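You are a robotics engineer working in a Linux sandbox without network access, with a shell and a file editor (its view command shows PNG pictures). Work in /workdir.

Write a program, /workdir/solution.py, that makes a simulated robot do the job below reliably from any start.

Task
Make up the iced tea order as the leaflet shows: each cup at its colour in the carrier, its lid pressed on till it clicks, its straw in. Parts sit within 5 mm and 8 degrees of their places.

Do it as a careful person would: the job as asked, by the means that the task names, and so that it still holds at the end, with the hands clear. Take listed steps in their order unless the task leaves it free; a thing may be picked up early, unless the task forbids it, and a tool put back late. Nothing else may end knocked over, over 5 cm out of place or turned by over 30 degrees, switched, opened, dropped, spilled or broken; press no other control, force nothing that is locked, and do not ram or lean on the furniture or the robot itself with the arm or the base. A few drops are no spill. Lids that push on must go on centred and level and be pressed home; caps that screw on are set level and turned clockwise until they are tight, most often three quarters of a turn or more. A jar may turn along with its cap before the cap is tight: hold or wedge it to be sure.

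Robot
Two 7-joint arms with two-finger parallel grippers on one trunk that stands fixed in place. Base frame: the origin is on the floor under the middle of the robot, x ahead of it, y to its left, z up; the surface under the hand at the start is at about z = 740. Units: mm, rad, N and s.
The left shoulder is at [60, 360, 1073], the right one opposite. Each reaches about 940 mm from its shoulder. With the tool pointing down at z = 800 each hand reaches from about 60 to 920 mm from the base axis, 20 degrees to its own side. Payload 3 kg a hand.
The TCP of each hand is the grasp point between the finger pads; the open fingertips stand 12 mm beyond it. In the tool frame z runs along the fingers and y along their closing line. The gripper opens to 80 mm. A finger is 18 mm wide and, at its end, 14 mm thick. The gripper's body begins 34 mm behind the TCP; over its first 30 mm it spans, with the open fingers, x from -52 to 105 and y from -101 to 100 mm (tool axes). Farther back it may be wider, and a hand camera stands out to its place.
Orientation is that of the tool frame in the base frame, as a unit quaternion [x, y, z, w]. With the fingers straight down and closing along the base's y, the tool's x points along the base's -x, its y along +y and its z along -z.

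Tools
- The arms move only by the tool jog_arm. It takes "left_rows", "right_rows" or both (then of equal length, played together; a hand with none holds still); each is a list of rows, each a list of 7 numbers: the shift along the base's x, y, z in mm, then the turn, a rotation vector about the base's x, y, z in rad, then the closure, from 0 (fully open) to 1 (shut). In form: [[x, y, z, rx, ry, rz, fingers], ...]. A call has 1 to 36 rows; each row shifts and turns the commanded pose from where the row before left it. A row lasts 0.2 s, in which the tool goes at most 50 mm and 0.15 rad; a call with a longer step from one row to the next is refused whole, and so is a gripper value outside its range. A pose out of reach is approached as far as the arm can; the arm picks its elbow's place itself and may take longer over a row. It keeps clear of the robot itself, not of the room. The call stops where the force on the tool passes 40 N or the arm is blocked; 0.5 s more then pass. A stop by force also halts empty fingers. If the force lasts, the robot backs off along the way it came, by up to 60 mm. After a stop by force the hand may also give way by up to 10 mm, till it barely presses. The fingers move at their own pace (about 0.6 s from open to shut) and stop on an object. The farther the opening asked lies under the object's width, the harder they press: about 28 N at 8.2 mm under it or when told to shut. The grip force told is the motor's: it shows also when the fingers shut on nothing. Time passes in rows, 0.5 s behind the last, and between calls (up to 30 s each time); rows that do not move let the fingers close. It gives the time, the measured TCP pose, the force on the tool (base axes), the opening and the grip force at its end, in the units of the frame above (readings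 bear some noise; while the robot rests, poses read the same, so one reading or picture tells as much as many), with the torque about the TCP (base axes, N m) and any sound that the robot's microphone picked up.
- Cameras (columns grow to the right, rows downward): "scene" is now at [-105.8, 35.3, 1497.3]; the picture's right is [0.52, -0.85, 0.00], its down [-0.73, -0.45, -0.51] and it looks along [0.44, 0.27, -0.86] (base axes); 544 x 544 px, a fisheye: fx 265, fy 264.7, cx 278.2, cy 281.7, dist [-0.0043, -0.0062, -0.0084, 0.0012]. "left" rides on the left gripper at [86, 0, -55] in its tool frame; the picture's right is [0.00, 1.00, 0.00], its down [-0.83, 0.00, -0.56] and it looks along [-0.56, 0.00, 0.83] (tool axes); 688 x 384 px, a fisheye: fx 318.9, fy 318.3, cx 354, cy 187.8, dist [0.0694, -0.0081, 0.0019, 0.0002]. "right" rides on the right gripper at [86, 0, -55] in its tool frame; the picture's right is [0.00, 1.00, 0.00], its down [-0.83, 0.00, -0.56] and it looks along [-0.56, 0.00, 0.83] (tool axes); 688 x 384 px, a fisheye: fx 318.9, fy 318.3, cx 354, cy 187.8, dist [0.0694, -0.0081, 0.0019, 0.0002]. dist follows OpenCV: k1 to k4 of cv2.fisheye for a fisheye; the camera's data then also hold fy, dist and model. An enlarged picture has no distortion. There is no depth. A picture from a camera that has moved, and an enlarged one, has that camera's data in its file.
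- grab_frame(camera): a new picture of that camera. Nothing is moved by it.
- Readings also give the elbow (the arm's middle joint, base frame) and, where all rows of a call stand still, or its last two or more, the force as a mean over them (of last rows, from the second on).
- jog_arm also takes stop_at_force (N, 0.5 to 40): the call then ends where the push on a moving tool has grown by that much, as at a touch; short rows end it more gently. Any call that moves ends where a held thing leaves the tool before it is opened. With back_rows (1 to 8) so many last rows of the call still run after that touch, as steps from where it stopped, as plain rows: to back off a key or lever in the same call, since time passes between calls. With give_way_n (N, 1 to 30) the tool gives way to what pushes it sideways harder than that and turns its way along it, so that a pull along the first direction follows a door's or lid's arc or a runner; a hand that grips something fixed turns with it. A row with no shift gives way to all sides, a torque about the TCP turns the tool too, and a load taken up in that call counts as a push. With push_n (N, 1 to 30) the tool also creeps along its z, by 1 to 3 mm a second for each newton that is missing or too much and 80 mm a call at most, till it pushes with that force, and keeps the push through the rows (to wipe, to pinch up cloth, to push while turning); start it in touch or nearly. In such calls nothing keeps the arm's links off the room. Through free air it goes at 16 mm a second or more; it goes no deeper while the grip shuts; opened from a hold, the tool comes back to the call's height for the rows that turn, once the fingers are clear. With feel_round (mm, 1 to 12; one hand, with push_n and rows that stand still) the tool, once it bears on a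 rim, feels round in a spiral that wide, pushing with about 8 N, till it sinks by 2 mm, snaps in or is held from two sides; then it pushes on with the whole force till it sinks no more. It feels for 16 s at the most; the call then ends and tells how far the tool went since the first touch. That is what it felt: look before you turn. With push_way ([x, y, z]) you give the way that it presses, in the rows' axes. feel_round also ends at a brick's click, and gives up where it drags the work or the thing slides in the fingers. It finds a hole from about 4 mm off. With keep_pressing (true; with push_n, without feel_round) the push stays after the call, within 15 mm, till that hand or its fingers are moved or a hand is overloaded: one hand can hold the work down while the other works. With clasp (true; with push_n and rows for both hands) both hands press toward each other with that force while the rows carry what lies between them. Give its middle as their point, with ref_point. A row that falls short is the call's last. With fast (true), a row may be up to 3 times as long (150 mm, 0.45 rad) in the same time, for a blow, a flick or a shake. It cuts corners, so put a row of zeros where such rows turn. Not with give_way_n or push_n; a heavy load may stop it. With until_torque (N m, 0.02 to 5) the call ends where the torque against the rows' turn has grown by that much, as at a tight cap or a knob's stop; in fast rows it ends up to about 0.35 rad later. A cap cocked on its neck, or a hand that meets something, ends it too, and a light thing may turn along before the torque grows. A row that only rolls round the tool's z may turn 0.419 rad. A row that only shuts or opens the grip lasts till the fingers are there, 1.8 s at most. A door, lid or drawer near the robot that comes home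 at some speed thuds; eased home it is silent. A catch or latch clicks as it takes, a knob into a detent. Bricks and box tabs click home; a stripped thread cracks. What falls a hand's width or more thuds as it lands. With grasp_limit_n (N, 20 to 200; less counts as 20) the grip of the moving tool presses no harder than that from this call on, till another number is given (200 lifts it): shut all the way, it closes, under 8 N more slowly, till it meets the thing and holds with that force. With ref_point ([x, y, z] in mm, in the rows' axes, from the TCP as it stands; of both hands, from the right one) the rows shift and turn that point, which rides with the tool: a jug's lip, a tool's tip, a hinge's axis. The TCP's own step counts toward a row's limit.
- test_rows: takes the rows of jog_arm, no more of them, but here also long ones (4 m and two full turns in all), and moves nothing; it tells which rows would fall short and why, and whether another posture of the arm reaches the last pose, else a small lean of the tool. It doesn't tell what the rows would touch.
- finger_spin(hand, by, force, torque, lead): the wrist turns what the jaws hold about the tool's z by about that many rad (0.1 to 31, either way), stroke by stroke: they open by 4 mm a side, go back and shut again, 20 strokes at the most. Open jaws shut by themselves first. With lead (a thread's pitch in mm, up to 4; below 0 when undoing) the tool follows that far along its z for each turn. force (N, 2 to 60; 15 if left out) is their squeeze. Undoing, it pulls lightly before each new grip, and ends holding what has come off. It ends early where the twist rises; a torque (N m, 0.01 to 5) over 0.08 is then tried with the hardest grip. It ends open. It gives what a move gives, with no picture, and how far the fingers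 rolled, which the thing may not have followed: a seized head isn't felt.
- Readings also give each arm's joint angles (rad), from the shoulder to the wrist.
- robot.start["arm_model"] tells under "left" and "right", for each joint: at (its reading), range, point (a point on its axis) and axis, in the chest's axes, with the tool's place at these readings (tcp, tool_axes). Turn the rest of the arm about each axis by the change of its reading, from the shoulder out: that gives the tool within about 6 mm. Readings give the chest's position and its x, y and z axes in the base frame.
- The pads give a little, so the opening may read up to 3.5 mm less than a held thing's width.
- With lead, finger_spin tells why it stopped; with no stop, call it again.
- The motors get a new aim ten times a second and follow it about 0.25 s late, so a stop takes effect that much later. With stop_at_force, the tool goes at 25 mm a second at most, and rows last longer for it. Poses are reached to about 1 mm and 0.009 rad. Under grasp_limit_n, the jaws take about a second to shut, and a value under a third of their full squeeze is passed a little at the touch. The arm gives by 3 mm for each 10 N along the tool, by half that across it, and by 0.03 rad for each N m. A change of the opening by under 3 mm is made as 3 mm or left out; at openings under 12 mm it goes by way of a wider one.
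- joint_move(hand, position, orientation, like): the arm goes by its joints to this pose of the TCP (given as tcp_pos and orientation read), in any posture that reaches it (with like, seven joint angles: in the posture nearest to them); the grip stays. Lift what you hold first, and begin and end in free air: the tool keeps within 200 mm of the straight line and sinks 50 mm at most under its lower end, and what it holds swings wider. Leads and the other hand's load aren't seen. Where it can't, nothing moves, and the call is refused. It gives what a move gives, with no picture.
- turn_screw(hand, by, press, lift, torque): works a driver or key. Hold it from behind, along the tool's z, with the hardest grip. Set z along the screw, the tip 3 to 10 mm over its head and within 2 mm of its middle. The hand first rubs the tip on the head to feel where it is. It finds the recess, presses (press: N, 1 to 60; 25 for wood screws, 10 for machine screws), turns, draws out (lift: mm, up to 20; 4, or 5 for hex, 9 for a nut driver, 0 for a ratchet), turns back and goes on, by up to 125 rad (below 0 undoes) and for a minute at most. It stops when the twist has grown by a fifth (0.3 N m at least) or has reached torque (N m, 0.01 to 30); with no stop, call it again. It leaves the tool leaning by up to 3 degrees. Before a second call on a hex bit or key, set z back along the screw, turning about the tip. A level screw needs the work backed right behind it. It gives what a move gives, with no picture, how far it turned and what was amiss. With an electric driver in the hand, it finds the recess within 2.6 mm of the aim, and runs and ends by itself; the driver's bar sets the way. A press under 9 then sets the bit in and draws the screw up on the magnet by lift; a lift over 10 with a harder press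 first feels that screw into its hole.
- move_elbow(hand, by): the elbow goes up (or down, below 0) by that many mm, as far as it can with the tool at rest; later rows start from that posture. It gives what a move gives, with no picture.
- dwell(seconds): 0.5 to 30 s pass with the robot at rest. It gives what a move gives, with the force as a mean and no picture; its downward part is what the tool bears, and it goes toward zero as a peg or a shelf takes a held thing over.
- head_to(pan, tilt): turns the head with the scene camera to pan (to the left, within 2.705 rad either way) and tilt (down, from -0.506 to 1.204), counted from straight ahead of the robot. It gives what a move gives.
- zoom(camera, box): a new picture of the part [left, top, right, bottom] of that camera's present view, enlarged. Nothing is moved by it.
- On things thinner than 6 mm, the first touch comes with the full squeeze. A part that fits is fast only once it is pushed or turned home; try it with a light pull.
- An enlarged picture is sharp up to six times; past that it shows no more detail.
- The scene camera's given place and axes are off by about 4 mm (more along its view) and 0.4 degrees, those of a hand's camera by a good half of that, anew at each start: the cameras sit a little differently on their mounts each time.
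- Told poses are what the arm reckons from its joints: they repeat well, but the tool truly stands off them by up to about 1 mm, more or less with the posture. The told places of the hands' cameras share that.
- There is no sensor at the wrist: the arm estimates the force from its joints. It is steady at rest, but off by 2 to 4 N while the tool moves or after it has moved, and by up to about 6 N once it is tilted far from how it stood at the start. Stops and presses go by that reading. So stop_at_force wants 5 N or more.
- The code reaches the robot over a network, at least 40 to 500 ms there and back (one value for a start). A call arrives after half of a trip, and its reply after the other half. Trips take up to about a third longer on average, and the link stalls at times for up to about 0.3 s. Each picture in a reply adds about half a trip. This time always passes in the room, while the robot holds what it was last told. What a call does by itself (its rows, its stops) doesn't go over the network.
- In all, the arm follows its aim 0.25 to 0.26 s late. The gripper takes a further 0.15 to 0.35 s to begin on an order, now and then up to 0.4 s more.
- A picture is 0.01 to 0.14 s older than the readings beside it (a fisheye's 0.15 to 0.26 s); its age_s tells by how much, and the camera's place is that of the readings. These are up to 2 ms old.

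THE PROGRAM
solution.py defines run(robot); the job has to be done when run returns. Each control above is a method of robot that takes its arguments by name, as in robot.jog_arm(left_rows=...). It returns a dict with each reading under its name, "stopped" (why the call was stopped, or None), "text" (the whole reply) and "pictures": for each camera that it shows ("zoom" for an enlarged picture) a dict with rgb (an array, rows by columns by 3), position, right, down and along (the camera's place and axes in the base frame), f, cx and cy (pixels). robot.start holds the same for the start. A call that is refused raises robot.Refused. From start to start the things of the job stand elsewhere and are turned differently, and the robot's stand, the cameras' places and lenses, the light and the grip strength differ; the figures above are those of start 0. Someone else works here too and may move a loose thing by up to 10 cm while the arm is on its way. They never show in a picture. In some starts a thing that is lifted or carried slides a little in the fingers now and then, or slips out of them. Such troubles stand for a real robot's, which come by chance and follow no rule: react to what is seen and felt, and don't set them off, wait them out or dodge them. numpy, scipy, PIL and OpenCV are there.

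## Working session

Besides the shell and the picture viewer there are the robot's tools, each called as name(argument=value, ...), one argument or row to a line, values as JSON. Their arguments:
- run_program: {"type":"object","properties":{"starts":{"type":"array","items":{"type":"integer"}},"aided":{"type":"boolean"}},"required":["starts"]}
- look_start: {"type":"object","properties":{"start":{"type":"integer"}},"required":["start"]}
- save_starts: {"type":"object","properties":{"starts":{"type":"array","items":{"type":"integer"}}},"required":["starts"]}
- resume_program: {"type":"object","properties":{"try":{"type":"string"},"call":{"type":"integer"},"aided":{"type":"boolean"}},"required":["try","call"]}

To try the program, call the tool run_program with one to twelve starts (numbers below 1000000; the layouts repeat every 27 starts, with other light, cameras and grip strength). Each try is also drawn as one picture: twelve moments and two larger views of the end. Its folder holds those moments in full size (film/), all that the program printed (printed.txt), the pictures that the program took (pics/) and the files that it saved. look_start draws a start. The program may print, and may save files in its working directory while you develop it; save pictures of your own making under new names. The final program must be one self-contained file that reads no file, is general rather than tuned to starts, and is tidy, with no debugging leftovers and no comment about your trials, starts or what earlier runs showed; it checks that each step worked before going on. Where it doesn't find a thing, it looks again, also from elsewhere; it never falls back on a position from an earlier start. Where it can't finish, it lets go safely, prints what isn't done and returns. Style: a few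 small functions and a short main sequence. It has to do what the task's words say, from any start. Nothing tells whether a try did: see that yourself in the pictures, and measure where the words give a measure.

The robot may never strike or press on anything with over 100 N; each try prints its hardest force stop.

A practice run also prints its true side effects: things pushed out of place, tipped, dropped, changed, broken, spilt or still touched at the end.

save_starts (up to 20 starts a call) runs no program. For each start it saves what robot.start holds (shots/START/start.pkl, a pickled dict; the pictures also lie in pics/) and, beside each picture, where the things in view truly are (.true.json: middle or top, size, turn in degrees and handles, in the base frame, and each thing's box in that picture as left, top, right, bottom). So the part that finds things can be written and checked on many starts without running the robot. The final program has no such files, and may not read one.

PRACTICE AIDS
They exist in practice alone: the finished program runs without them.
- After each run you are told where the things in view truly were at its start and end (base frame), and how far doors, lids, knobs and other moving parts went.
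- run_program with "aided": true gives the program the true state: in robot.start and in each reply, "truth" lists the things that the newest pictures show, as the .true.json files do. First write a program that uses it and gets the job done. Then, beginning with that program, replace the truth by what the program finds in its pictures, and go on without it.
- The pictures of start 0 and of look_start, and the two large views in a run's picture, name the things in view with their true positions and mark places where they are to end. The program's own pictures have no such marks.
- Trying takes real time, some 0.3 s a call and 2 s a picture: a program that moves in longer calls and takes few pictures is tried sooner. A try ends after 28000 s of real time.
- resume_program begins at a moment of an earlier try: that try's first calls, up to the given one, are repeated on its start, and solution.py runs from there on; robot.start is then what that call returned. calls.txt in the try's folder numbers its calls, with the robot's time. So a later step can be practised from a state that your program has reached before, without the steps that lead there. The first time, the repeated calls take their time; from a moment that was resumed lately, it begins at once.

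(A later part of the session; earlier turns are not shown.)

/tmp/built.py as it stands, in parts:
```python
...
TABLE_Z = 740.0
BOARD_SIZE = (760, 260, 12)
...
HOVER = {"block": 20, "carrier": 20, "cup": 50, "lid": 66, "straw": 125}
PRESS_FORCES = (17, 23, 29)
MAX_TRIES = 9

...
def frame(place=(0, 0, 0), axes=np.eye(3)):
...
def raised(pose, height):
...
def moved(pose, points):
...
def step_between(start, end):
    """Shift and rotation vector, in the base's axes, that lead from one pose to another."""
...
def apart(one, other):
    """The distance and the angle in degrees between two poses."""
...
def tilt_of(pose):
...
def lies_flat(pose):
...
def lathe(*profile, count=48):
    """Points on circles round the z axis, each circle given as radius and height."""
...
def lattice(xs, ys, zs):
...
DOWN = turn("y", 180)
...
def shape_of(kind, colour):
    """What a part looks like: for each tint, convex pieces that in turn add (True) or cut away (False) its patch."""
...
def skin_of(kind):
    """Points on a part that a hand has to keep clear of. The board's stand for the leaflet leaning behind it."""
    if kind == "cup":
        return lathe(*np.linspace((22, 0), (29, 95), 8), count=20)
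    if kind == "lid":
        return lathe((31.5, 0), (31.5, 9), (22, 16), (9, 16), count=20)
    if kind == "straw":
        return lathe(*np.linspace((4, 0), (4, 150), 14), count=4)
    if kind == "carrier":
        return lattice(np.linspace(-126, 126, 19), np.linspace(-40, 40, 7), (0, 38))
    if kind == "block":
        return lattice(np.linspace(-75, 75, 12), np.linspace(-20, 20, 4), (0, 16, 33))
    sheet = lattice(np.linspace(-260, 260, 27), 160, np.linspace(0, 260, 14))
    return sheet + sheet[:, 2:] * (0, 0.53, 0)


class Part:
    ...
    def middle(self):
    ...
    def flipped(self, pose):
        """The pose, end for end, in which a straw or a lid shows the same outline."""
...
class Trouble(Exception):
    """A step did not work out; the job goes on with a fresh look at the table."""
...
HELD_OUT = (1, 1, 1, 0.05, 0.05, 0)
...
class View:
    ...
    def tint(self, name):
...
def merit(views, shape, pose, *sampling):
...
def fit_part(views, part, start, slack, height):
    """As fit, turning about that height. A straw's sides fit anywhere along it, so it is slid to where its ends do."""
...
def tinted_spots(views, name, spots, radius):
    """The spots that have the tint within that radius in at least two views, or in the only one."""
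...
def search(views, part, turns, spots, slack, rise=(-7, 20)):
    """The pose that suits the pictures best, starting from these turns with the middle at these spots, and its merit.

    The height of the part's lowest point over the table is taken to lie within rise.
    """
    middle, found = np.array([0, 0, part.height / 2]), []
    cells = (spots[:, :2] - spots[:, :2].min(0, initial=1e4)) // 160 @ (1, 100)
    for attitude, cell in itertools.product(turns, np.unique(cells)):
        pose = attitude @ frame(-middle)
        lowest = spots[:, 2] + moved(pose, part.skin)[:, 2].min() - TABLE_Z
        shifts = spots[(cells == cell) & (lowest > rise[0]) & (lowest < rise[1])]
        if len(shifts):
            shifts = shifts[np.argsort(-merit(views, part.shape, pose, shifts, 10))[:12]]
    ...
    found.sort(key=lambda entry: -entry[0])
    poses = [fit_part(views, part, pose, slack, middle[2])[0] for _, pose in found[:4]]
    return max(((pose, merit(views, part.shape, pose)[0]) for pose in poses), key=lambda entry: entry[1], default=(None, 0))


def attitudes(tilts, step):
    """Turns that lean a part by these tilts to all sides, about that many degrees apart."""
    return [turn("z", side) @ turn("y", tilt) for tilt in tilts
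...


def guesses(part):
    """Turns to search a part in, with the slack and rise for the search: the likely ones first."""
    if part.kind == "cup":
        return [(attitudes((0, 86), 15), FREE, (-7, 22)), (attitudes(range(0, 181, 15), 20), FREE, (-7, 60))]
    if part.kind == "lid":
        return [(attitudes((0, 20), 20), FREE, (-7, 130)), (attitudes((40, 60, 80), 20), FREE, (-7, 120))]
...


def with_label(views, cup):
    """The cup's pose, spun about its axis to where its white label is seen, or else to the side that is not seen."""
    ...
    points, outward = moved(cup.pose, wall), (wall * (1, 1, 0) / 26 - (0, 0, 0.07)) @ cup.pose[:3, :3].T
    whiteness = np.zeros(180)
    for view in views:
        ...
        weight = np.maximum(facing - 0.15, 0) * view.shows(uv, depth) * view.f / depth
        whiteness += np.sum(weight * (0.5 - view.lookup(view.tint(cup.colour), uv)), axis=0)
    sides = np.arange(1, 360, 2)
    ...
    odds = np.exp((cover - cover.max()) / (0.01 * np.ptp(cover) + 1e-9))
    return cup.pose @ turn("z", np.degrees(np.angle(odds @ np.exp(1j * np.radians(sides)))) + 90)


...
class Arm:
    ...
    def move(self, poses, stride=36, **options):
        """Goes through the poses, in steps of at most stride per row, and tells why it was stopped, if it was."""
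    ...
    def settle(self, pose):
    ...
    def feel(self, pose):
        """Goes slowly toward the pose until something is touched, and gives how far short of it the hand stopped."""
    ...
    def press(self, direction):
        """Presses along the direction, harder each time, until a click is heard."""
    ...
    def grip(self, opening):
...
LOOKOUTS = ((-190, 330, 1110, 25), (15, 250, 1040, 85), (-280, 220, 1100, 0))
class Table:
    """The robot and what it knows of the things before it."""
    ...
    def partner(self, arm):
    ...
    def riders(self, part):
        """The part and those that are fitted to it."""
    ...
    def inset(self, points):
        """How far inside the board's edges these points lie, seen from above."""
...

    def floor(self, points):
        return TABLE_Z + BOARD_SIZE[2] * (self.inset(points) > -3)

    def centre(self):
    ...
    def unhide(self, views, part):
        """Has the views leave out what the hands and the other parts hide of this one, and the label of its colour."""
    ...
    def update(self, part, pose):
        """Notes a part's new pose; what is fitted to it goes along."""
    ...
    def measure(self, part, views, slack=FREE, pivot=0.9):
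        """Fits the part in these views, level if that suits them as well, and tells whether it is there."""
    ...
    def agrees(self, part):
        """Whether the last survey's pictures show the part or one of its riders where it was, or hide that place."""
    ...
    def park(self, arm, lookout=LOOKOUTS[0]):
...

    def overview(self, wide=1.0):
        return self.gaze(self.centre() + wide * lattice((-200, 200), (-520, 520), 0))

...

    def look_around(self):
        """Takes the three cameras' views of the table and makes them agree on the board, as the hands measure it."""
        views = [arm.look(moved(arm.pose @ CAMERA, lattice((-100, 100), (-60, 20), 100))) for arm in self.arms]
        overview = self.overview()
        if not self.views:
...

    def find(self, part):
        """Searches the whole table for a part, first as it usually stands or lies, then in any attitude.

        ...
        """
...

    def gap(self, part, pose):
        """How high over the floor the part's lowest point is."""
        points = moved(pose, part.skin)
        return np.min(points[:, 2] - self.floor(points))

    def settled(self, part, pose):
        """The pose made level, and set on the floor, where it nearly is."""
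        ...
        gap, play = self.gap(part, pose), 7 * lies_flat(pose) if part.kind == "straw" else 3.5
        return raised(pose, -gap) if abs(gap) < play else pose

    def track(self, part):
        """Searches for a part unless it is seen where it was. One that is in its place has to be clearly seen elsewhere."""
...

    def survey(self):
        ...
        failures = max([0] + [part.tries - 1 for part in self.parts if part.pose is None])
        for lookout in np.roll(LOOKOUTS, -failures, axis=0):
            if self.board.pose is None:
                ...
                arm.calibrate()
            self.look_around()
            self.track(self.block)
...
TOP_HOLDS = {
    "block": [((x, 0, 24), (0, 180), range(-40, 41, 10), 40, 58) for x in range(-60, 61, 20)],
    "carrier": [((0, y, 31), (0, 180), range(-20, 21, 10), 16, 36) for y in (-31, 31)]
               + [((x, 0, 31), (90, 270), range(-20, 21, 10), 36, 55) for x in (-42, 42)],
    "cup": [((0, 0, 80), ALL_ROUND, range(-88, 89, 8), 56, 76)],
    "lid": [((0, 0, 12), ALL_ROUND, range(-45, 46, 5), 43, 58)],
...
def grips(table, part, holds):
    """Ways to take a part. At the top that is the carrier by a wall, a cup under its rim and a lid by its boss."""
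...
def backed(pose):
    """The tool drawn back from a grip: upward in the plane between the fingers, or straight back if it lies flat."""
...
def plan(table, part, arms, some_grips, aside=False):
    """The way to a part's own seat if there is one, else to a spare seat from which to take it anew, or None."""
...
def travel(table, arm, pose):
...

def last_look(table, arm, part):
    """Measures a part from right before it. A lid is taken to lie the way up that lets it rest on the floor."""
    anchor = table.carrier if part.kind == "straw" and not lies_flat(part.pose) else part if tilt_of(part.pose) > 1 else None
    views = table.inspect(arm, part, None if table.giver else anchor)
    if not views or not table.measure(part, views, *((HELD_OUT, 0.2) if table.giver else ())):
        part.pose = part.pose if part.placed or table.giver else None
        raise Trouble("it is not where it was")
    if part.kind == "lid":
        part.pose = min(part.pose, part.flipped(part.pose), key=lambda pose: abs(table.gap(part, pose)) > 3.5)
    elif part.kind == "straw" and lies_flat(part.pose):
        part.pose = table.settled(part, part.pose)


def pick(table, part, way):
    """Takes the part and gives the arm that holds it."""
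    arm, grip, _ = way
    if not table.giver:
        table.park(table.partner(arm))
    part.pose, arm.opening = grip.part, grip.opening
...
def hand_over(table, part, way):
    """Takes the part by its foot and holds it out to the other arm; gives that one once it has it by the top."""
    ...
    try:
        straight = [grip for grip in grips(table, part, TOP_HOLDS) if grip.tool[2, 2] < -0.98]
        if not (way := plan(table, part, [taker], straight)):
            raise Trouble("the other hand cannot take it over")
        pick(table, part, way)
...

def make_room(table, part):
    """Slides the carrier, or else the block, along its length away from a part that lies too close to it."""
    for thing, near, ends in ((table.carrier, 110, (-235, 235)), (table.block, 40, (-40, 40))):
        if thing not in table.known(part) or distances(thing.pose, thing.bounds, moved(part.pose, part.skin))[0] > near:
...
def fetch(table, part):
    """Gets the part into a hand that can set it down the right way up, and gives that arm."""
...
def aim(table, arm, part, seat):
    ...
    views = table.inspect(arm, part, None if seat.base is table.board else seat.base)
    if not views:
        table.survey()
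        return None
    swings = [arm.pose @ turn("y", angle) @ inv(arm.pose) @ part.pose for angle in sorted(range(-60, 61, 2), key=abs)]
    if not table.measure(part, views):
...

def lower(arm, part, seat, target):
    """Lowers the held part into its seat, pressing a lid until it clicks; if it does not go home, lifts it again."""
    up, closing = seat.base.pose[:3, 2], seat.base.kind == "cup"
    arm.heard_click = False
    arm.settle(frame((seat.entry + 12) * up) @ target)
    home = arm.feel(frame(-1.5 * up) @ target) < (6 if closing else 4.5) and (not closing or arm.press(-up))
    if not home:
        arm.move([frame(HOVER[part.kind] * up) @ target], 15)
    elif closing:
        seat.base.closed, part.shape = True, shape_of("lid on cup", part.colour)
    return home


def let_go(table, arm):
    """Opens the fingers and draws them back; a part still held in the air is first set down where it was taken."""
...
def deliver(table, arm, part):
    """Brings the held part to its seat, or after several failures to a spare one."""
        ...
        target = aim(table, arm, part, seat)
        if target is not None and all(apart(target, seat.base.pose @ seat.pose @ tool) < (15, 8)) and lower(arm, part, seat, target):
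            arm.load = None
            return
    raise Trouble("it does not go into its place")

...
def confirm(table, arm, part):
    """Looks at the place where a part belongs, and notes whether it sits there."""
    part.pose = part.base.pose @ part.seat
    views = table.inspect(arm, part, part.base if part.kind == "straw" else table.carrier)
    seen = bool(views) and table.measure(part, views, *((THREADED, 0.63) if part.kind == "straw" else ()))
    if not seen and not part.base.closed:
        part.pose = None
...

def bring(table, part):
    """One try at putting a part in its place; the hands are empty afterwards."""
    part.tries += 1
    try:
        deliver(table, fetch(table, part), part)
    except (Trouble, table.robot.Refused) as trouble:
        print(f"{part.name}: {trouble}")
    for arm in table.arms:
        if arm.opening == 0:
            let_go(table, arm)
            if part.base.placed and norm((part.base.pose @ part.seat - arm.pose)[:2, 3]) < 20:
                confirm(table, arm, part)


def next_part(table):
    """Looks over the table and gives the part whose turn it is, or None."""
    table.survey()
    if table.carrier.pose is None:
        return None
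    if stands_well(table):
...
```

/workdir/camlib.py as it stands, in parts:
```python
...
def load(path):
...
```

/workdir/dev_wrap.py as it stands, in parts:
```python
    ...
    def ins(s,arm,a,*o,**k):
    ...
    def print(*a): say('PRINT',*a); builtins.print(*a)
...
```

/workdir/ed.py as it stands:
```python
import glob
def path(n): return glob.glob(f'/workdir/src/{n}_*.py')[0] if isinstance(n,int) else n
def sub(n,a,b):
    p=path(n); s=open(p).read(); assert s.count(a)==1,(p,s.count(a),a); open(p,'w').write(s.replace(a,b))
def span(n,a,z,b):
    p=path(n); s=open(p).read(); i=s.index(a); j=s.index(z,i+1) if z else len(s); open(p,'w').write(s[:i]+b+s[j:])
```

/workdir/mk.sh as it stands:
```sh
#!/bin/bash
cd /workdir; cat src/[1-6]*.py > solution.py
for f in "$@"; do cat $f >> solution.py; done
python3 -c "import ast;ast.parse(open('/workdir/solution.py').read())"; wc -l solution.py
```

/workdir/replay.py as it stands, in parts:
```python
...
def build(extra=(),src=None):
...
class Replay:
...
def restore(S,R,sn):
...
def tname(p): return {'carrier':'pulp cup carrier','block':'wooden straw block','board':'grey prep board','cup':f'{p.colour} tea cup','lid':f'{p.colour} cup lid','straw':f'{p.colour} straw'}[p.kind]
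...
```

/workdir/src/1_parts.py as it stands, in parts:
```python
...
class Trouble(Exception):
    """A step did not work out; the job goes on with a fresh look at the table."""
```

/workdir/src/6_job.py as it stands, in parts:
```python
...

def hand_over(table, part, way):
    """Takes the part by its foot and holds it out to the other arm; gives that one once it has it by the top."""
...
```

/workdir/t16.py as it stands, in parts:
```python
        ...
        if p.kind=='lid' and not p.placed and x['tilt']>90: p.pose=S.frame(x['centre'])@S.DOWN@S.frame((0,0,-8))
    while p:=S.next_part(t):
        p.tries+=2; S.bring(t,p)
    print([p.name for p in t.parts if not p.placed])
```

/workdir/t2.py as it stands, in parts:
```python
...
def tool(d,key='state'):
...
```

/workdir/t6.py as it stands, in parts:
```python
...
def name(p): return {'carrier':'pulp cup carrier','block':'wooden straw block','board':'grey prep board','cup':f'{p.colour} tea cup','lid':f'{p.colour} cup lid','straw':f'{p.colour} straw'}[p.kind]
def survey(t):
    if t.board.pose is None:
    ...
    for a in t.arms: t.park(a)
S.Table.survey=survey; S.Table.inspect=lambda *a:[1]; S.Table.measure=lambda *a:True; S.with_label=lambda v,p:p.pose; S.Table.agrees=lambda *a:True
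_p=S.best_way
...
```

```bash
cd /workdir && cp -r src old/src_023 && cat > e5.py <<'E'
from ed import *
sub(1,'(4, 150), 14), count=4)','(4, 150), 14), count=10)')
sub(1,'MAX_TRIES = 9','MAX_TRIES = 12')
span(2,'    poses = [fit_part(views, part, pose, slack, middle[2])[0]','def attitudes(','''    poses = [fit_part(views, part, pose, slack, middle[2])[0] for _, pose in found[:4]]
    rated = [(pose, merit(views, part.shape, pose)[0]) for pose in poses if moved(pose, part.skin)[:, 2].min() > TABLE_Z - 14]
    return max(rated, key=lambda entry: entry[1], default=(None, 0))


''')
span(2,'def with_label(','    whiteness = np.zeros','''def with_label(views, part, pose):
    """A cup's pose, spun about its axis to where its white label is seen, or else to the side that is not seen."""
    if part.kind != "cup":
        return pose
    wall = lathe(*np.linspace((25.4, 46), (27.2, 70), 7), count=180).reshape(7, 180, 3)
    points, outward = moved(pose, wall), (wall * (1, 1, 0) / 26 - (0, 0, 0.07)) @ pose[:3, :3].T
''')
sub(2,'view.tint(cup.colour)','view.tint(part.colour)')
sub(2,'return cup.pose @ turn','return pose @ turn')
sub(6,'''    if part.kind == "cup":
        part.pose = with_label(views, part)
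    return seat''','''    part.pose = with_label(views, part, part.pose)
    return seat''')
sub(6,'''    if part.kind == "cup":
        part.pose = with_label(views, part)
    error''','''    part.pose = with_label(views, part, part.pose)
    error''')
span(4,'    def find(self','    def gap(','''    def find(self, part, views, spots, least):
        """Searches these spots for a part, first as it usually stands or lies, then in any attitude. Gives its pose or None."""
        views, best = self.unhide(views, part), (None, 0)
        spots = tinted_spots(views, next(iter(part.shape)), spots, {"cup": 14, "carrier": 6}.get(part.kind, 3))
        for turns, slack, rise in guesses(part):
            if best[1] < max(least, 0.6):
                best = max(best, search(views, part, turns, spots, slack, rise), key=lambda entry: entry[1])
        return with_label(views, part, self.settled(part, best[0])) if best[1] > least else None

''')
span(4,'    def track(','    def survey(','''    def seen_in_seat(self, part):
        """Whether the last survey shows a lid covering its cup's mouth, or a straw standing in its lid."""
        seat = part.base.pose @ part.seat
        if part.kind == "lid":
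            return len(tinted_spots(self.unhide(self.views, self.board), part.colour, moved(seat, lathe((20, 12))), 0)) > 28
        return merit(self.unhide(self.views, part), part.shape, seat)[0] > 0.3

    def track(self, part):
        """Searches for a part unless it is seen where it was. One that is in its place has to be clearly seen elsewhere."""
        if part.pose is not None and self.agrees(part):
            return
        step, fitted = 8 if part is self.carrier else 5, part.placed and part is not self.carrier
        spots = moved(self.board.pose, lattice(np.arange(-650, 650, step), np.arange(-450, 200, step), np.arange(3.5, 150, step)))
        if part.kind in ("lid", "straw") and part.base.placed and self.seen_in_seat(part):
            part.pose, part.placed = part.base.pose @ part.seat, part.kind == "straw"
        elif (pose := self.find(part, self.views, spots, 0.6 if fitted else 0.43)) is None:
            part.pose = part.pose if part.placed or part is self.block else None
        elif not fitted or norm((moved(pose, (0, 0, part.height / 2)) - part.middle())[:2]) > 40:
            self.update(part, pose)
            part.placed = len(self.riders(part)) > 1

''')
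sub(4,'''    def floor(self, points):
        return TABLE_Z + BOARD_SIZE[2] * (self.inset(points) > -3)
''','''    def floor(self, points, margin=3):
        """The height of the table or the board under these points, with the board taken that much larger."""
        return TABLE_Z + BOARD_SIZE[2] * (self.inset(points) > -margin)
''')
sub(4,'return np.min(points[:, 2] - self.floor(points))','return np.min(points[:, 2] - self.floor(points, -3))')
sub(4,'return raised(pose, -gap) if abs(gap) < play else pose','return raised(pose, -gap) if gap < play else pose')
sub(4,'''    def overview(self, wide=1.0):''','''    def overview(self, wide):''')
sub(4,'def look_around(self):','def look_around(self, wide):')
sub(4,'overview = self.overview()','overview = self.overview(wide)')
sub(4,'for lookout in np.roll(LOOKOUTS, -failures, axis=0):','for lookout, wide in zip(np.roll(LOOKOUTS, -failures, axis=0), (1, 1.3, 1.6)):')
sub(4,'self.look_around()','self.look_around(wide)')
span(6,'def last_look(','def pick(','''def last_look(table, arm, part):
    """Measures a part from right before it, and searches nearby if a loose one does not quite look as it should."""
    anchor = table.carrier if part.kind == "straw" and not lies_flat(part.pose) else part if tilt_of(part.pose) > 1 else None
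    views = table.inspect(arm, part, None if table.giver else anchor) or table.inspect(arm, part)
    seen = table.measure(part, views, *((HELD_OUT, 0.2) if table.giver else ()))
    if part.colour and not (part.placed or table.giver) and (quality := merit(views, part.shape, part.pose)[0]) < 0.7:
        pose = table.find(part, views, part.middle() + lattice(*[np.arange(-45, 46, 5)] * 3), max(quality + 0.1, 0.6))
        part.pose, seen = (part.pose, seen) if pose is None else (pose, True)
    if not seen:
        part.pose = part.pose if part.placed or table.giver else None
        raise Trouble("it is not where it was")
    if part.kind == "lid":
        part.pose = min(part.pose, part.flipped(part.pose), key=lambda pose: abs(table.gap(part, pose)) > 3.5)
    elif part.kind == "straw" and lies_flat(part.pose):
        part.pose = table.settled(part, part.pose)


''')
sub(6,'''        straight = [grip for grip in grips(table, part, TOP_HOLDS) if grip.tool[2, 2] < -0.98]
        if not (way := plan(table, part, [taker], straight)):
''','''        slanted = list(grips(table, part, TOP_HOLDS))
        straight = [grip for grip in slanted if grip.tool[2, 2] < -0.98]
        if not (way := plan(table, part, [taker], straight) or plan(table, part, [taker], slanted)):
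''')
sub(6,'''    make_room(table, part)
    raise''','''    make_room(table, part)
    part.pose = None
    raise''')
span(6,'def lower(','def let_go(','''def lower(arm, part, seat, target):
    """Lowers the held part into its seat, pressing a lid until it clicks; if it does not go home, lifts it again."""
    up, closing = seat.base.pose[:3, 2], seat.base.kind == "cup"
    arm.settle(frame((seat.entry + 12) * up) @ target)
    home = arm.feel(frame(-1.5 * up) @ target) < (6 if closing else 4.5) and (not closing or arm.press(-up))
    if not home:
        arm.move([frame(HOVER[part.kind] * up) @ target], 15)
    return home


''')
sub(6,'''    if not views:
        table.survey()
        return None
''','''    if not views:
        return None
''')
sub(6,'''        if target is not None and all(apart(target, seat.base.pose @ seat.pose @ tool) < (15, 8)) and lower(arm, part, seat, target):
            arm.load = None
            return
''','''        if target is not None and any(apart(target, seat.base.pose @ seat.pose @ tool) > (15, 8)):
            continue
        if target is not None and lower(arm, part, seat, target):
            return
        table.survey()
''')
sub(6,'''    part.pose = part.base.pose @ part.seat
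    views = table.inspect(arm, part, part.base if''','''    part.pose = part.base.pose @ part.seat
    if part.kind == "lid" and arm.heard_click:
        part.base.closed, part.shape = True, shape_of("lid on cup", part.colour)
    views = table.inspect(arm, part, part.base if''')
span(6,'def bring(','def next_part(','''def bring(table, part):
    """One try at putting a part in its place; the hands are empty afterwards."""
    part.tries += 1
    try:
        arm = fetch(table, part)
        if not (part.kind == "lid" and arm.heard_click):
            deliver(table, arm, part)
        arm.load = None
    except (Trouble, table.robot.Refused) as trouble:
        print(f"{part.name}: {trouble}")
    for arm in table.arms:
        if arm.opening == 0 or arm.heard_click:
            let_go(table, arm)
            if part.base.placed and norm((part.base.pose @ part.seat - arm.pose)[:2, 3]) < 20:
                confirm(table, arm, part)
        arm.heard_click = False


''')
E
python3 e5.py; sed -i 's/S.with_label=lambda v,p:p.pose/S.with_label=lambda v,p,q:q; S.merit=lambda *a:[1]/' t6.py; ./mk.sh; python3 t6.py 0 | tail -2; grep -h -o "heard: [a-z, ]*" runs/02[23]*/trace.txt | sort | uniq -c
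cat > t20.py <<'E'
# redo the last looks of runs
from replay import *
import time
S=build(); np.set_printoptions(precision=1,suppress=True,linewidth=200); stats={}
_f=S.Table.find
def find(s,p,v,sp,least):
    r=_f(s,p,v,sp,least); L.append((least,r is not None)); return r
S.Table.find=find
for d in sys.argv[1:]:
    R=Replay(d); sns=pickle.load(open(d+'/snaps.pkl','rb'))
    for prev,sn in zip(sns,sns[1:]):
        if not(prev['what']=='survey' and sn['what']=='inspect') or any(a['load'] for a in sn['arms']): continue
        t=restore(S,R,sn); arm,p=t.by[sn['args'][0]],t.by[sn['args'][1]]; L=[]; t0=time.process_time(); ins=t.inspect; V=[]
        def inspect(*a):
            R.i=sn['at']; V[:]=ins(*a); return V
        t.inspect=inspect
        if not p.colour or p.placed: continue
        b=p.middle(),S.tilt_of(p.pose)
        try: S.last_look(t,arm,p)
        except (S.Trouble,End): pass
        T=dict(sn['truth']); T.update({x['name']:x for x in R.log[sn['at']][2].get('truth',[])}); c=T[tname(p)]
        m=p.pose is not None and S.merit(V,p.shape,p.pose)[0]
        e=p.pose is not None and np.linalg.norm(p.middle()-c['centre'])
        stats.setdefault(p.kind,[]).append(m)
        if (L and L[0][1]) or not m or e>3: print(d[5:],sn['at'],p.name,[(round(a,2),b) for a,b in L],b[0]-c['centre'],f't{b[1]:.0f} ->',m and f"{p.middle()-c['centre']} t{S.tilt_of(p.pose):.0f}/{c['tilt']} m{m:.2f} cpu {time.process_time()-t0:.0f}",flush=True)
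print({k:np.percentile(v,[5,25,50]).round(2).tolist() for k,v in stats.items()})
E
(python3 t20.py runs/023_start{28,44,38} > /tmp/a.txt 2>&1 & python3 t20.py runs/023_start54 runs/022_start{25,27,29,47} > /tmp/b.txt 2>&1; wait); cat /tmp/a.txt /tmp/b.txt
```

```text
1189 solution.py
  yellow straw  left  take h-15 l6 c90/24 set h-15 l6 c27/26 cpu 1.0
The order is made up.
     56 heard: snap
     12 heard: thud
      1 heard: thud, thud
023_start28 295 green cup [(0.6, True)] [-0.7 -8.8 -6.5] t102 -> [-0.7 -1.6  0.8] t85/86 m0.90 cpu 1
023_start28 356 green cup [(0.6, True)] [-0.9 -9.  -6.3] t101 -> [-0.7 -1.5  0.8] t85/86 m0.89 cpu 1
023_start28 378 green cup [(np.float64(0.6), False)] [-0.8 -8.7 -6.3] t102 -> False
023_start28 394 green cup [(0.6, True)] [-0.8 -9.  -6.7] t102 -> [-0.1 -1.1  0.6] t85/86 m0.88 cpu 1
023_start28 557 yellow straw [] [-4.6 -4.5 -1.8] t107 -> [-1.2 -1.2 -2.6] t107/72 m0.95 cpu 1
023_start28 607 yellow straw [] [-0.4 -4.4 -0.1] t105 -> [4.4 2.2 1.8] t102/75 m0.87 cpu 1
023_start28 619 yellow straw [] [-1.8 -3.3  1.1] t105 -> [3.9 2.3 2.8] t103/75 m0.89 cpu 1
023_start28 631 yellow straw [] [-0.6 -4.   0.2] t105 -> [4.2 2.4 2.7] t103/75 m0.89 cpu 1
023_start28 643 yellow straw [] [-1.7 -3.   1.3] t105 -> [4.1 1.4 1.5] t102/75 m0.89 cpu 1
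023_start28 666 yellow straw [] [-1.2 -3.4  1.7] t105 -> [6.2 2.9 2.8] t101/76 m0.87 cpu 1
023_start28 678 yellow straw [] [-0.7 -3.1  1.8] t105 -> [6.1 2.2 2. ] t100/76 m0.86 cpu 1
023_start44 123 red lid [] [-71.  -41.9  93.3] t0 -> [-56.4 -29.6  77.2] t26/180 m0.70 cpu 0
023_start44 131 red lid [(np.float64(0.76), True)] [-71.  -41.9  93.3] t0 -> [-6.2 -2.1 22.9] t13/180 m1.00 cpu 0
023_start44 244 red lid [(np.float64(0.75), True)] [-70.1 -40.5  93.3] t0 -> [-8.  -3.1 23.3] t10/180 m1.00 cpu 0
023_start44 252 red lid [(np.float64(0.74), True)] [-70.1 -40.5  93.3] t0 -> [-7.3 -2.7 24.1] t13/180 m1.00 cpu 0
023_start44 260 red lid [(np.float64(0.74), True)] [-70.1 -40.5  93.3] t0 -> [-0.3  0.5  8. ] t167/180 m0.72 cpu 0
023_start44 268 red lid [(np.float64(0.74), True)] [-70.1 -40.5  93.3] t0 -> [-6.  -2.1 22. ] t12/180 m1.00 cpu 0
023_start44 276 red lid [] [-70.1 -40.5  93.3] t0 -> [-55.3 -28.   77. ] t26/180 m0.71 cpu 0
023_start44 284 red lid [(np.float64(0.73), True)] [-70.1 -40.5  93.3] t0 -> [-16.1  -6.8  31.9] t10/180 m1.00 cpu 0
{'cup': [0.73, 0.83, 0.88], 'lid': [0.72, 0.99, 0.99], 'straw': [0.86, 0.89, 0.9]}
023_start54 69 red cup [] [-5.   1.5 -2.8] t102 -> [-3.1  0.4  1.4] t101/86 m0.74 cpu 0
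023_start54 81 red cup [] [-3.1  0.4  1.4] t101 -> [-3.4  0.5  1.3] t101/86 m0.75 cpu 0
023_start54 180 red cup [] [-5.4  0.8 -2.7] t102 -> [-3.8  0.   1.3] t101/86 m0.74 cpu 0
023_start54 193 red cup [] [-3.8  0.   1.3] t101 -> [-3.6  0.2  1.4] t101/86 m0.75 cpu 0
023_start54 225 red cup [] [-5.5  0.  -2.2] t102 -> [-3.5  0.5  0.9] t101/86 m0.75 cpu 0
023_start54 237 red cup [] [-3.5  0.5  0.9] t101 -> [-3.5  0.5  0.6] t101/86 m0.73 cpu 0
023_start54 267 red cup [] [-6.3 -3.2  0.4] t104 -> [-3.8 -0.8  1. ] t101/86 m0.75 cpu 0
023_start54 291 red cup [] [-6.6 -3.1  0.8] t104 -> [-3.8 -0.6  0.9] t101/86 m0.75 cpu 0
023_start54 355 green lid [(0.6, True)] [-19.6   4.1 -35.7] t0 -> [-0.4 -0.5 -1. ] t0/0 m0.99 cpu 0
023_start54 494 green lid [(0.6, False)] [-128.3  143.7   69.3] t0 -> False
022_start25 36 red cup [(0.6, False)] [-15.3 -74.2  -0.5] t0 -> False
022_start27 264 green straw [] [ 0.3  0.1 -1.8] t0 -> [-2.2 -1.6  3.2] t0/0 m1.00 cpu 0
022_start47 285 green straw [] [ 1.  -0.8 -3.7] t0 -> [ 0.8 -1.2 -3. ] t0/0 m0.96 cpu 1
022_start47 311 yellow straw [] [ 1.1 -0.7  0.3] t0 -> [ 1.2 -1.2 -2.9] t0/0 m0.94 cpu 1
{'cup': [0.73, 0.75, 0.82], 'lid': [0.97, 0.99, 0.99], 'straw': [0.95, 0.98, 0.99]}
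```

```bash
cd /workdir && python3 - <<'E'
from ed import *
sub(6,'part.pose)[0]) < 0.7:','part.pose)[0]) < 0.85:')
sub(6,'max(quality + 0.1, 0.6)','max(quality + 0.05, 0.6)')
E
(python3 t20.py runs/022_start{12,15,35,37,41,46,48,50} runs/023_start38 > /tmp/a.txt 2>&1 & python3 t20.py runs/023_start54 runs/022_start{25,27,29,47} runs/023_start{32,45} > /tmp/b.txt 2>&1; wait); cat /tmp/a.txt /tmp/b.txt | sed 's/np.float64//'
```

```text
023_start38 155 yellow cup [((0.87), True)] [-0.8 -1.4 -0.5] t0 -> [-0.1 -0.5 -0.5] t0/0 m0.83 cpu 1
{'cup': [0.72, 0.83, 0.86], 'lid': [0.89, 0.99, 0.99], 'straw': [0.9, 0.99, 0.99]}
023_start54 69 red cup [((0.79), True)] [-5.   1.5 -2.8] t102 -> [ 0.3 -0.4  0.3] t86/86 m1.00 cpu 1
023_start54 81 red cup [((0.8), True)] [-3.1  0.4  1.4] t101 -> [ 0.  -0.3  0.3] t86/86 m1.00 cpu 1
023_start54 180 red cup [((0.79), True)] [-5.4  0.8 -2.7] t102 -> [-0.3 -0.6  0.3] t86/86 m1.00 cpu 1
023_start54 193 red cup [((0.8), True)] [-3.8  0.   1.3] t101 -> [-0.1 -0.5  0.4] t86/86 m1.00 cpu 1
023_start54 225 red cup [((0.8), True)] [-5.5  0.  -2.2] t102 -> [-0.   0.   0.3] t86/86 m1.00 cpu 1
023_start54 237 red cup [((0.78), True)] [-3.5  0.5  0.9] t101 -> [-0.   0.1  0.4] t86/86 m0.99 cpu 1
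023_start54 267 red cup [((0.8), True)] [-6.3 -3.2  0.4] t104 -> [-0.2 -1.   0.3] t86/86 m0.99 cpu 1
023_start54 291 red cup [((0.8), True)] [-6.6 -3.1  0.8] t104 -> [-0.3 -0.8  0.3] t86/86 m0.99 cpu 1
023_start54 355 green lid [(0.6, True)] [-19.6   4.1 -35.7] t0 -> [-0.4 -0.5 -1. ] t0/0 m0.99 cpu 0
023_start54 494 green lid [(0.6, False)] [-128.3  143.7   69.3] t0 -> False
022_start25 36 red cup [(0.6, False)] [-15.3 -74.2  -0.5] t0 -> False
022_start27 264 green straw [] [ 0.3  0.1 -1.8] t0 -> [-2.2 -1.6  3.2] t0/0 m1.00 cpu 1
022_start29 77 green cup [((0.89), True)] [ 1.  -2.5 -0.5] t0 -> [ 0.5 -1.4 -0.5] t0/0 m0.89 cpu 0
022_start47 285 green straw [] [ 1.  -0.8 -3.7] t0 -> [ 0.8 -1.2 -3. ] t0/0 m0.96 cpu 1
022_start47 311 yellow straw [] [ 1.1 -0.7  0.3] t0 -> [ 1.2 -1.2 -2.9] t0/0 m0.94 cpu 1
{'cup': [0.78, 0.82, 0.87], 'lid': [0.94, 0.98, 0.99], 'straw': [0.96, 0.98, 0.99]}
```

```bash
cd /workdir && python3 - <<'E'
from ed import *
span(6,'def last_look(','def hand_over(','''def last_look(table, arm, part):
    """Measures a part from right before it, and searches nearby if a loose one is not seen standing upright there."""
    anchor = table.carrier if part.kind == "straw" and not lies_flat(part.pose) else part if tilt_of(part.pose) > 1 else None
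    views = table.inspect(arm, part, anchor) or table.inspect(arm, part)
    seen = table.measure(part, views)
    if part.colour and not part.placed and (not seen or abs(part.pose[2, 2]) < 0.999):
        least = max(merit(views, part.shape, part.pose)[0] + 0.05, 0.6)
        if (pose := table.find(part, views, part.middle() + lattice(*[np.arange(-45, 46, 5)] * 3), least)) is not None:
            part.pose, seen = pose, True
    if part.kind == "lid":
        part.pose = min(part.pose, part.flipped(part.pose), key=lambda pose: abs(table.gap(part, pose)) > 3.5)
    elif part.kind == "straw" and lies_flat(part.pose):
        part.pose = table.settled(part, part.pose)
    return seen


def pick(table, part, way):
    """Takes the part and gives the arm that holds it."""
    arm, grip, _ = way
    if not table.giver:
        table.park(table.partner(arm))
    part.pose, arm.opening = grip.part, grip.opening
    travel(table, arm, backed(part.pose @ grip.tool))
    if not (table.measure(part, table.inspect(arm, part), HELD_OUT, 0.2) if table.giver else last_look(table, arm, part)):
        raise Lost("it is not where it was")
    target = part.pose @ grip.tool
    if any(apart(target, grip.part @ grip.tool) > (8, 6)):
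        raise Trouble("it lies otherwise than it seemed")
    arm.settle(frame(0.5 * step_between(target, backed(target))[:3]) @ target)
    if arm.feel(target) > 3.5:
        raise Trouble("the fingers met something")
    arm.grip(0)
    if abs(arm.width - grip.width) > 4.5 and part.kind == "lid" and not part.placed:
        part.pose = part.flipped(part.pose)
        raise Trouble("it is gone or lies the other way up")
    if abs(arm.width - grip.width) > 4.5:
        raise Lost("the fingers did not close on it")
    arm.load, arm.origin = part, frame(table.giver.origin[:3, 3]) @ DOWN if table.giver else arm.pose
    return arm


''')
sub(6,'''    part.pose = None
    raise Trouble("no hand''','''    raise Lost("no hand''')
sub(6,'''        print(f"{part.name}: {trouble}")
''','''        print(f"{part.name}: {trouble}")
        part.pose = None if isinstance(trouble, Lost) else part.pose
''')
sub(1,'''fresh look at the table."""
''','''fresh look at the table."""


class Lost(Trouble):
    """A trouble after which the part has to be searched for anew."""
''')
E
./mk.sh; python3 t6.py 0 | tail -2; python3 t11.py runs/023_start51:181 runs/023_start51:238 | grep "run\|yellow lid\|red straw"; python3 t16.py runs/023_start{32,38,44} 2>&1 | cut -c1-150
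```

```text
1195 solution.py
  carrier       left  take h49 l0 c35/68 set h0 l0 c23/68 cpu 4.9
  red cup       left  take h92 l46 c15/19 set h-90 l40 c34/11 cpu 0.6
runs/023_start51:181 cpu 5
   yellow lid    [ 15.1 -11.6  24.4] t71/180 s-53/125.0 0.15
   red straw     [-0.1 -1.5 -5.5] t0/0 s0/-92.0 0.87
runs/023_start51:238 cpu 4
   yellow lid    [22.9 -2.9 -7.8] t88/180 s-1/125.0 0.55
   red straw     [ 7.5 -2.7  0.1] t85/97 s84/22.0 0.01
== runs/023_start32
red straw: no hand could get at it
['red straw']
== runs/023_start38
yellow straw: no hand could get at it
['yellow straw']
== runs/023_start44
  red lid       left  take h-165 l10 c5/5 set h65 l81 c100/81 board [ -16. -170.  230.] spin 45 cpu 0.6
  red lid       right take h65 l81 c13/41 set h-29 l10 c5/19 cpu 0.7
  red straw     left  take h-15 l0 c91/35 set h-29 l0 c28/27 cpu 1.4
[]Traceback (most recent call last):
  File "/workdir/t6.py", line 46, in <module>
    print('==',n); TH=truth(n); R=Fake(n); S.run(R)
                                           ~~~~~^^^
  File "/tmp/built.py", line 1193, in run
    bring(table, part)
    ~~~~~^^^^^^^^^^^^^
  File "/tmp/built.py", line 1159, in bring
    arm = fetch(table, part)
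  File "/tmp/built.py", line 1069, in fetch
    return pick(table, part, way)
  File "/tmp/built.py", line 1011, in pick
    if not (table.measure(part, table.inspect(arm, part), HELD_OUT, 0.2) if table.giver else last_look(table, arm, part)):
                                                                                             ~~~~~~~~~^^^^^^^^^^^^^^^^^^
  File "/tmp/built.py", line 995, in last_look
    if (pose := table.find(part, views, part.middle() + lattice(*[np.arange(-45, 46, 5)] * 3), least)) is not None:
                ~~~~~~~~~~^^^^^^^^^^^^^^^^^^^^^^^^^^^^^^^^^^^^^^^^^^^^^^^^^^^^^^^^^^^^^^^^^^^^^^^^^^^
  File "/tmp/built.py", line 719, in find
    views, best = self.unhide(views, part), (None, 0)
                  ~~~~~~~~~~~^^^^^^^^^^^^^
  File "/tmp/built.py", line 634, in unhide
    view.hide(solids)
    ^^^^^^^^^
AttributeError: 'int' object has no attribute 'hide'
```

```bash
cd /workdir && sed -i 's/S.merit=lambda \*a:\[1\]/S.merit=lambda *a:[1]; S.Table.find=lambda *a:None/' t6.py && sed -i "s/^    while p:=S.next_part(t):/    for p in t.parts: p.pose=p.pose if p.placed else t.settled(p,p.pose)\n    while p:=S.next_part(t):/; s/p.tries+=2; S.bring(t,p)/p.tries+=2; q=p.pose; S.bring(t,p); p.pose=q if p.pose is None else p.pose/" t16.py; python3 t6.py 0 | tail -1; python3 t16.py runs/023_start{32,38,51} 2>&1 | cut -c1-150; python3 t13.py "yellow lid" runs/023_start51:238
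```

```text
The order is made up.
== runs/023_start32
  red straw     right take h133 l42 c1/9 set h30 l48 c25/53 cpu 1.1
[]
== runs/023_start38
  yellow straw  left  take h-100 l0 c1/24 set h-89 l0 c193/148 board [ -30. -170.  230.] spin -180 cpu 1.3
  yellow straw  right take h-56 l73 c24/22 set h61 l36 c97/17 block [-50.   0.   5.] spin 90 cpu 1.0
  yellow straw  left  take h-23 l0 c100/105 set h14 l0 c28/24 cpu 1.2
[]
== runs/023_start51
  yellow lid    left  take h-15 l10 c5/14 set h63 l81 c162/99 board [ -16. -170.  230.] spin -165 cpu 0.5
  yellow lid    right take h63 l81 c13/41 set h28 l10 c10/42 board [ 80. -55.  12.] spin 165 cpu 2.1
  yellow lid    left  take h-59 l0 c8/25 set h-44 l0 c4/30 cpu 1.5
  red straw     right take h84 l37 c1/16 set h43 l48 c22/49 cpu 0.4
  yellow straw  left  take h-30 l0 c99/87 set h-2 l0 c28/24 cpu 1.2
[]
runs/023_start51:238 cpu 4
   yellow lid    [22.9 -2.9 -7.8] t88/180 s-1/125.0 0.55
```

View /tmp/m.png

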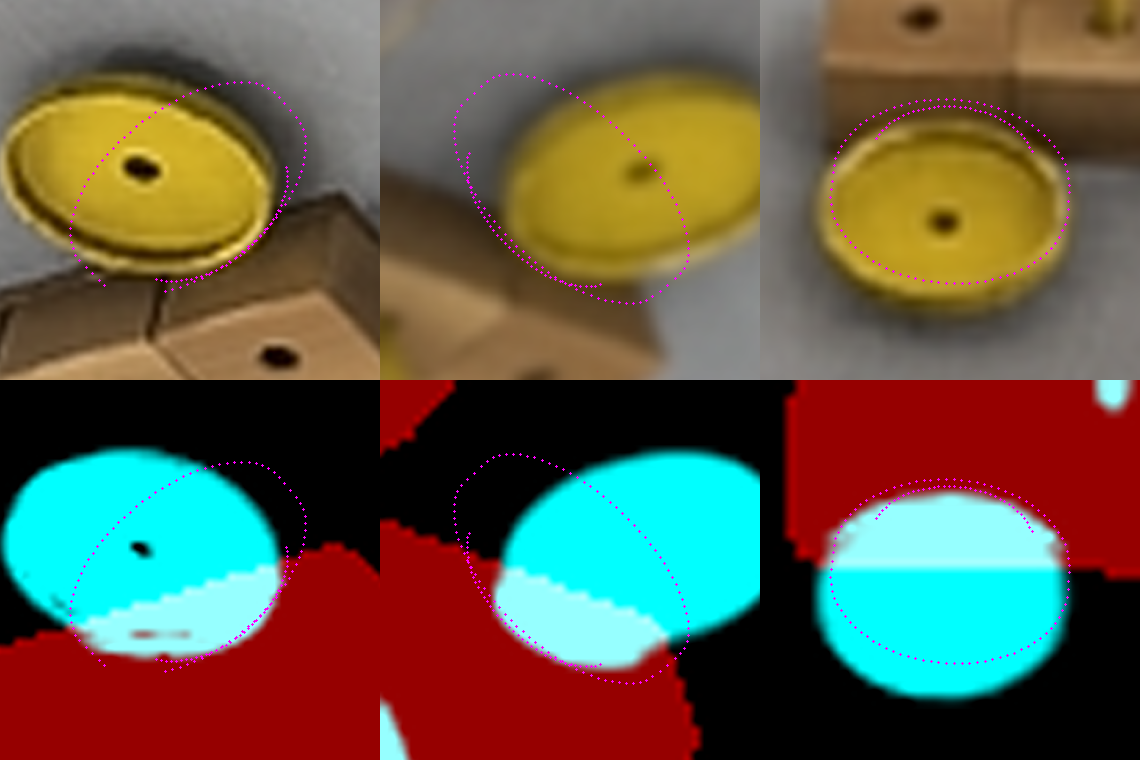

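```bash
cd /workdir && sed -i "s/^SEED=.*/SEED=2/; s/^KINDS=.*/KINDS={'cup':(4,30),'lid':(6,40),'straw':(3,50)}/" dev_drop.py && ./mk.sh dev_wrap.py dev_drop.py
```

```text
1308 solution.py
```

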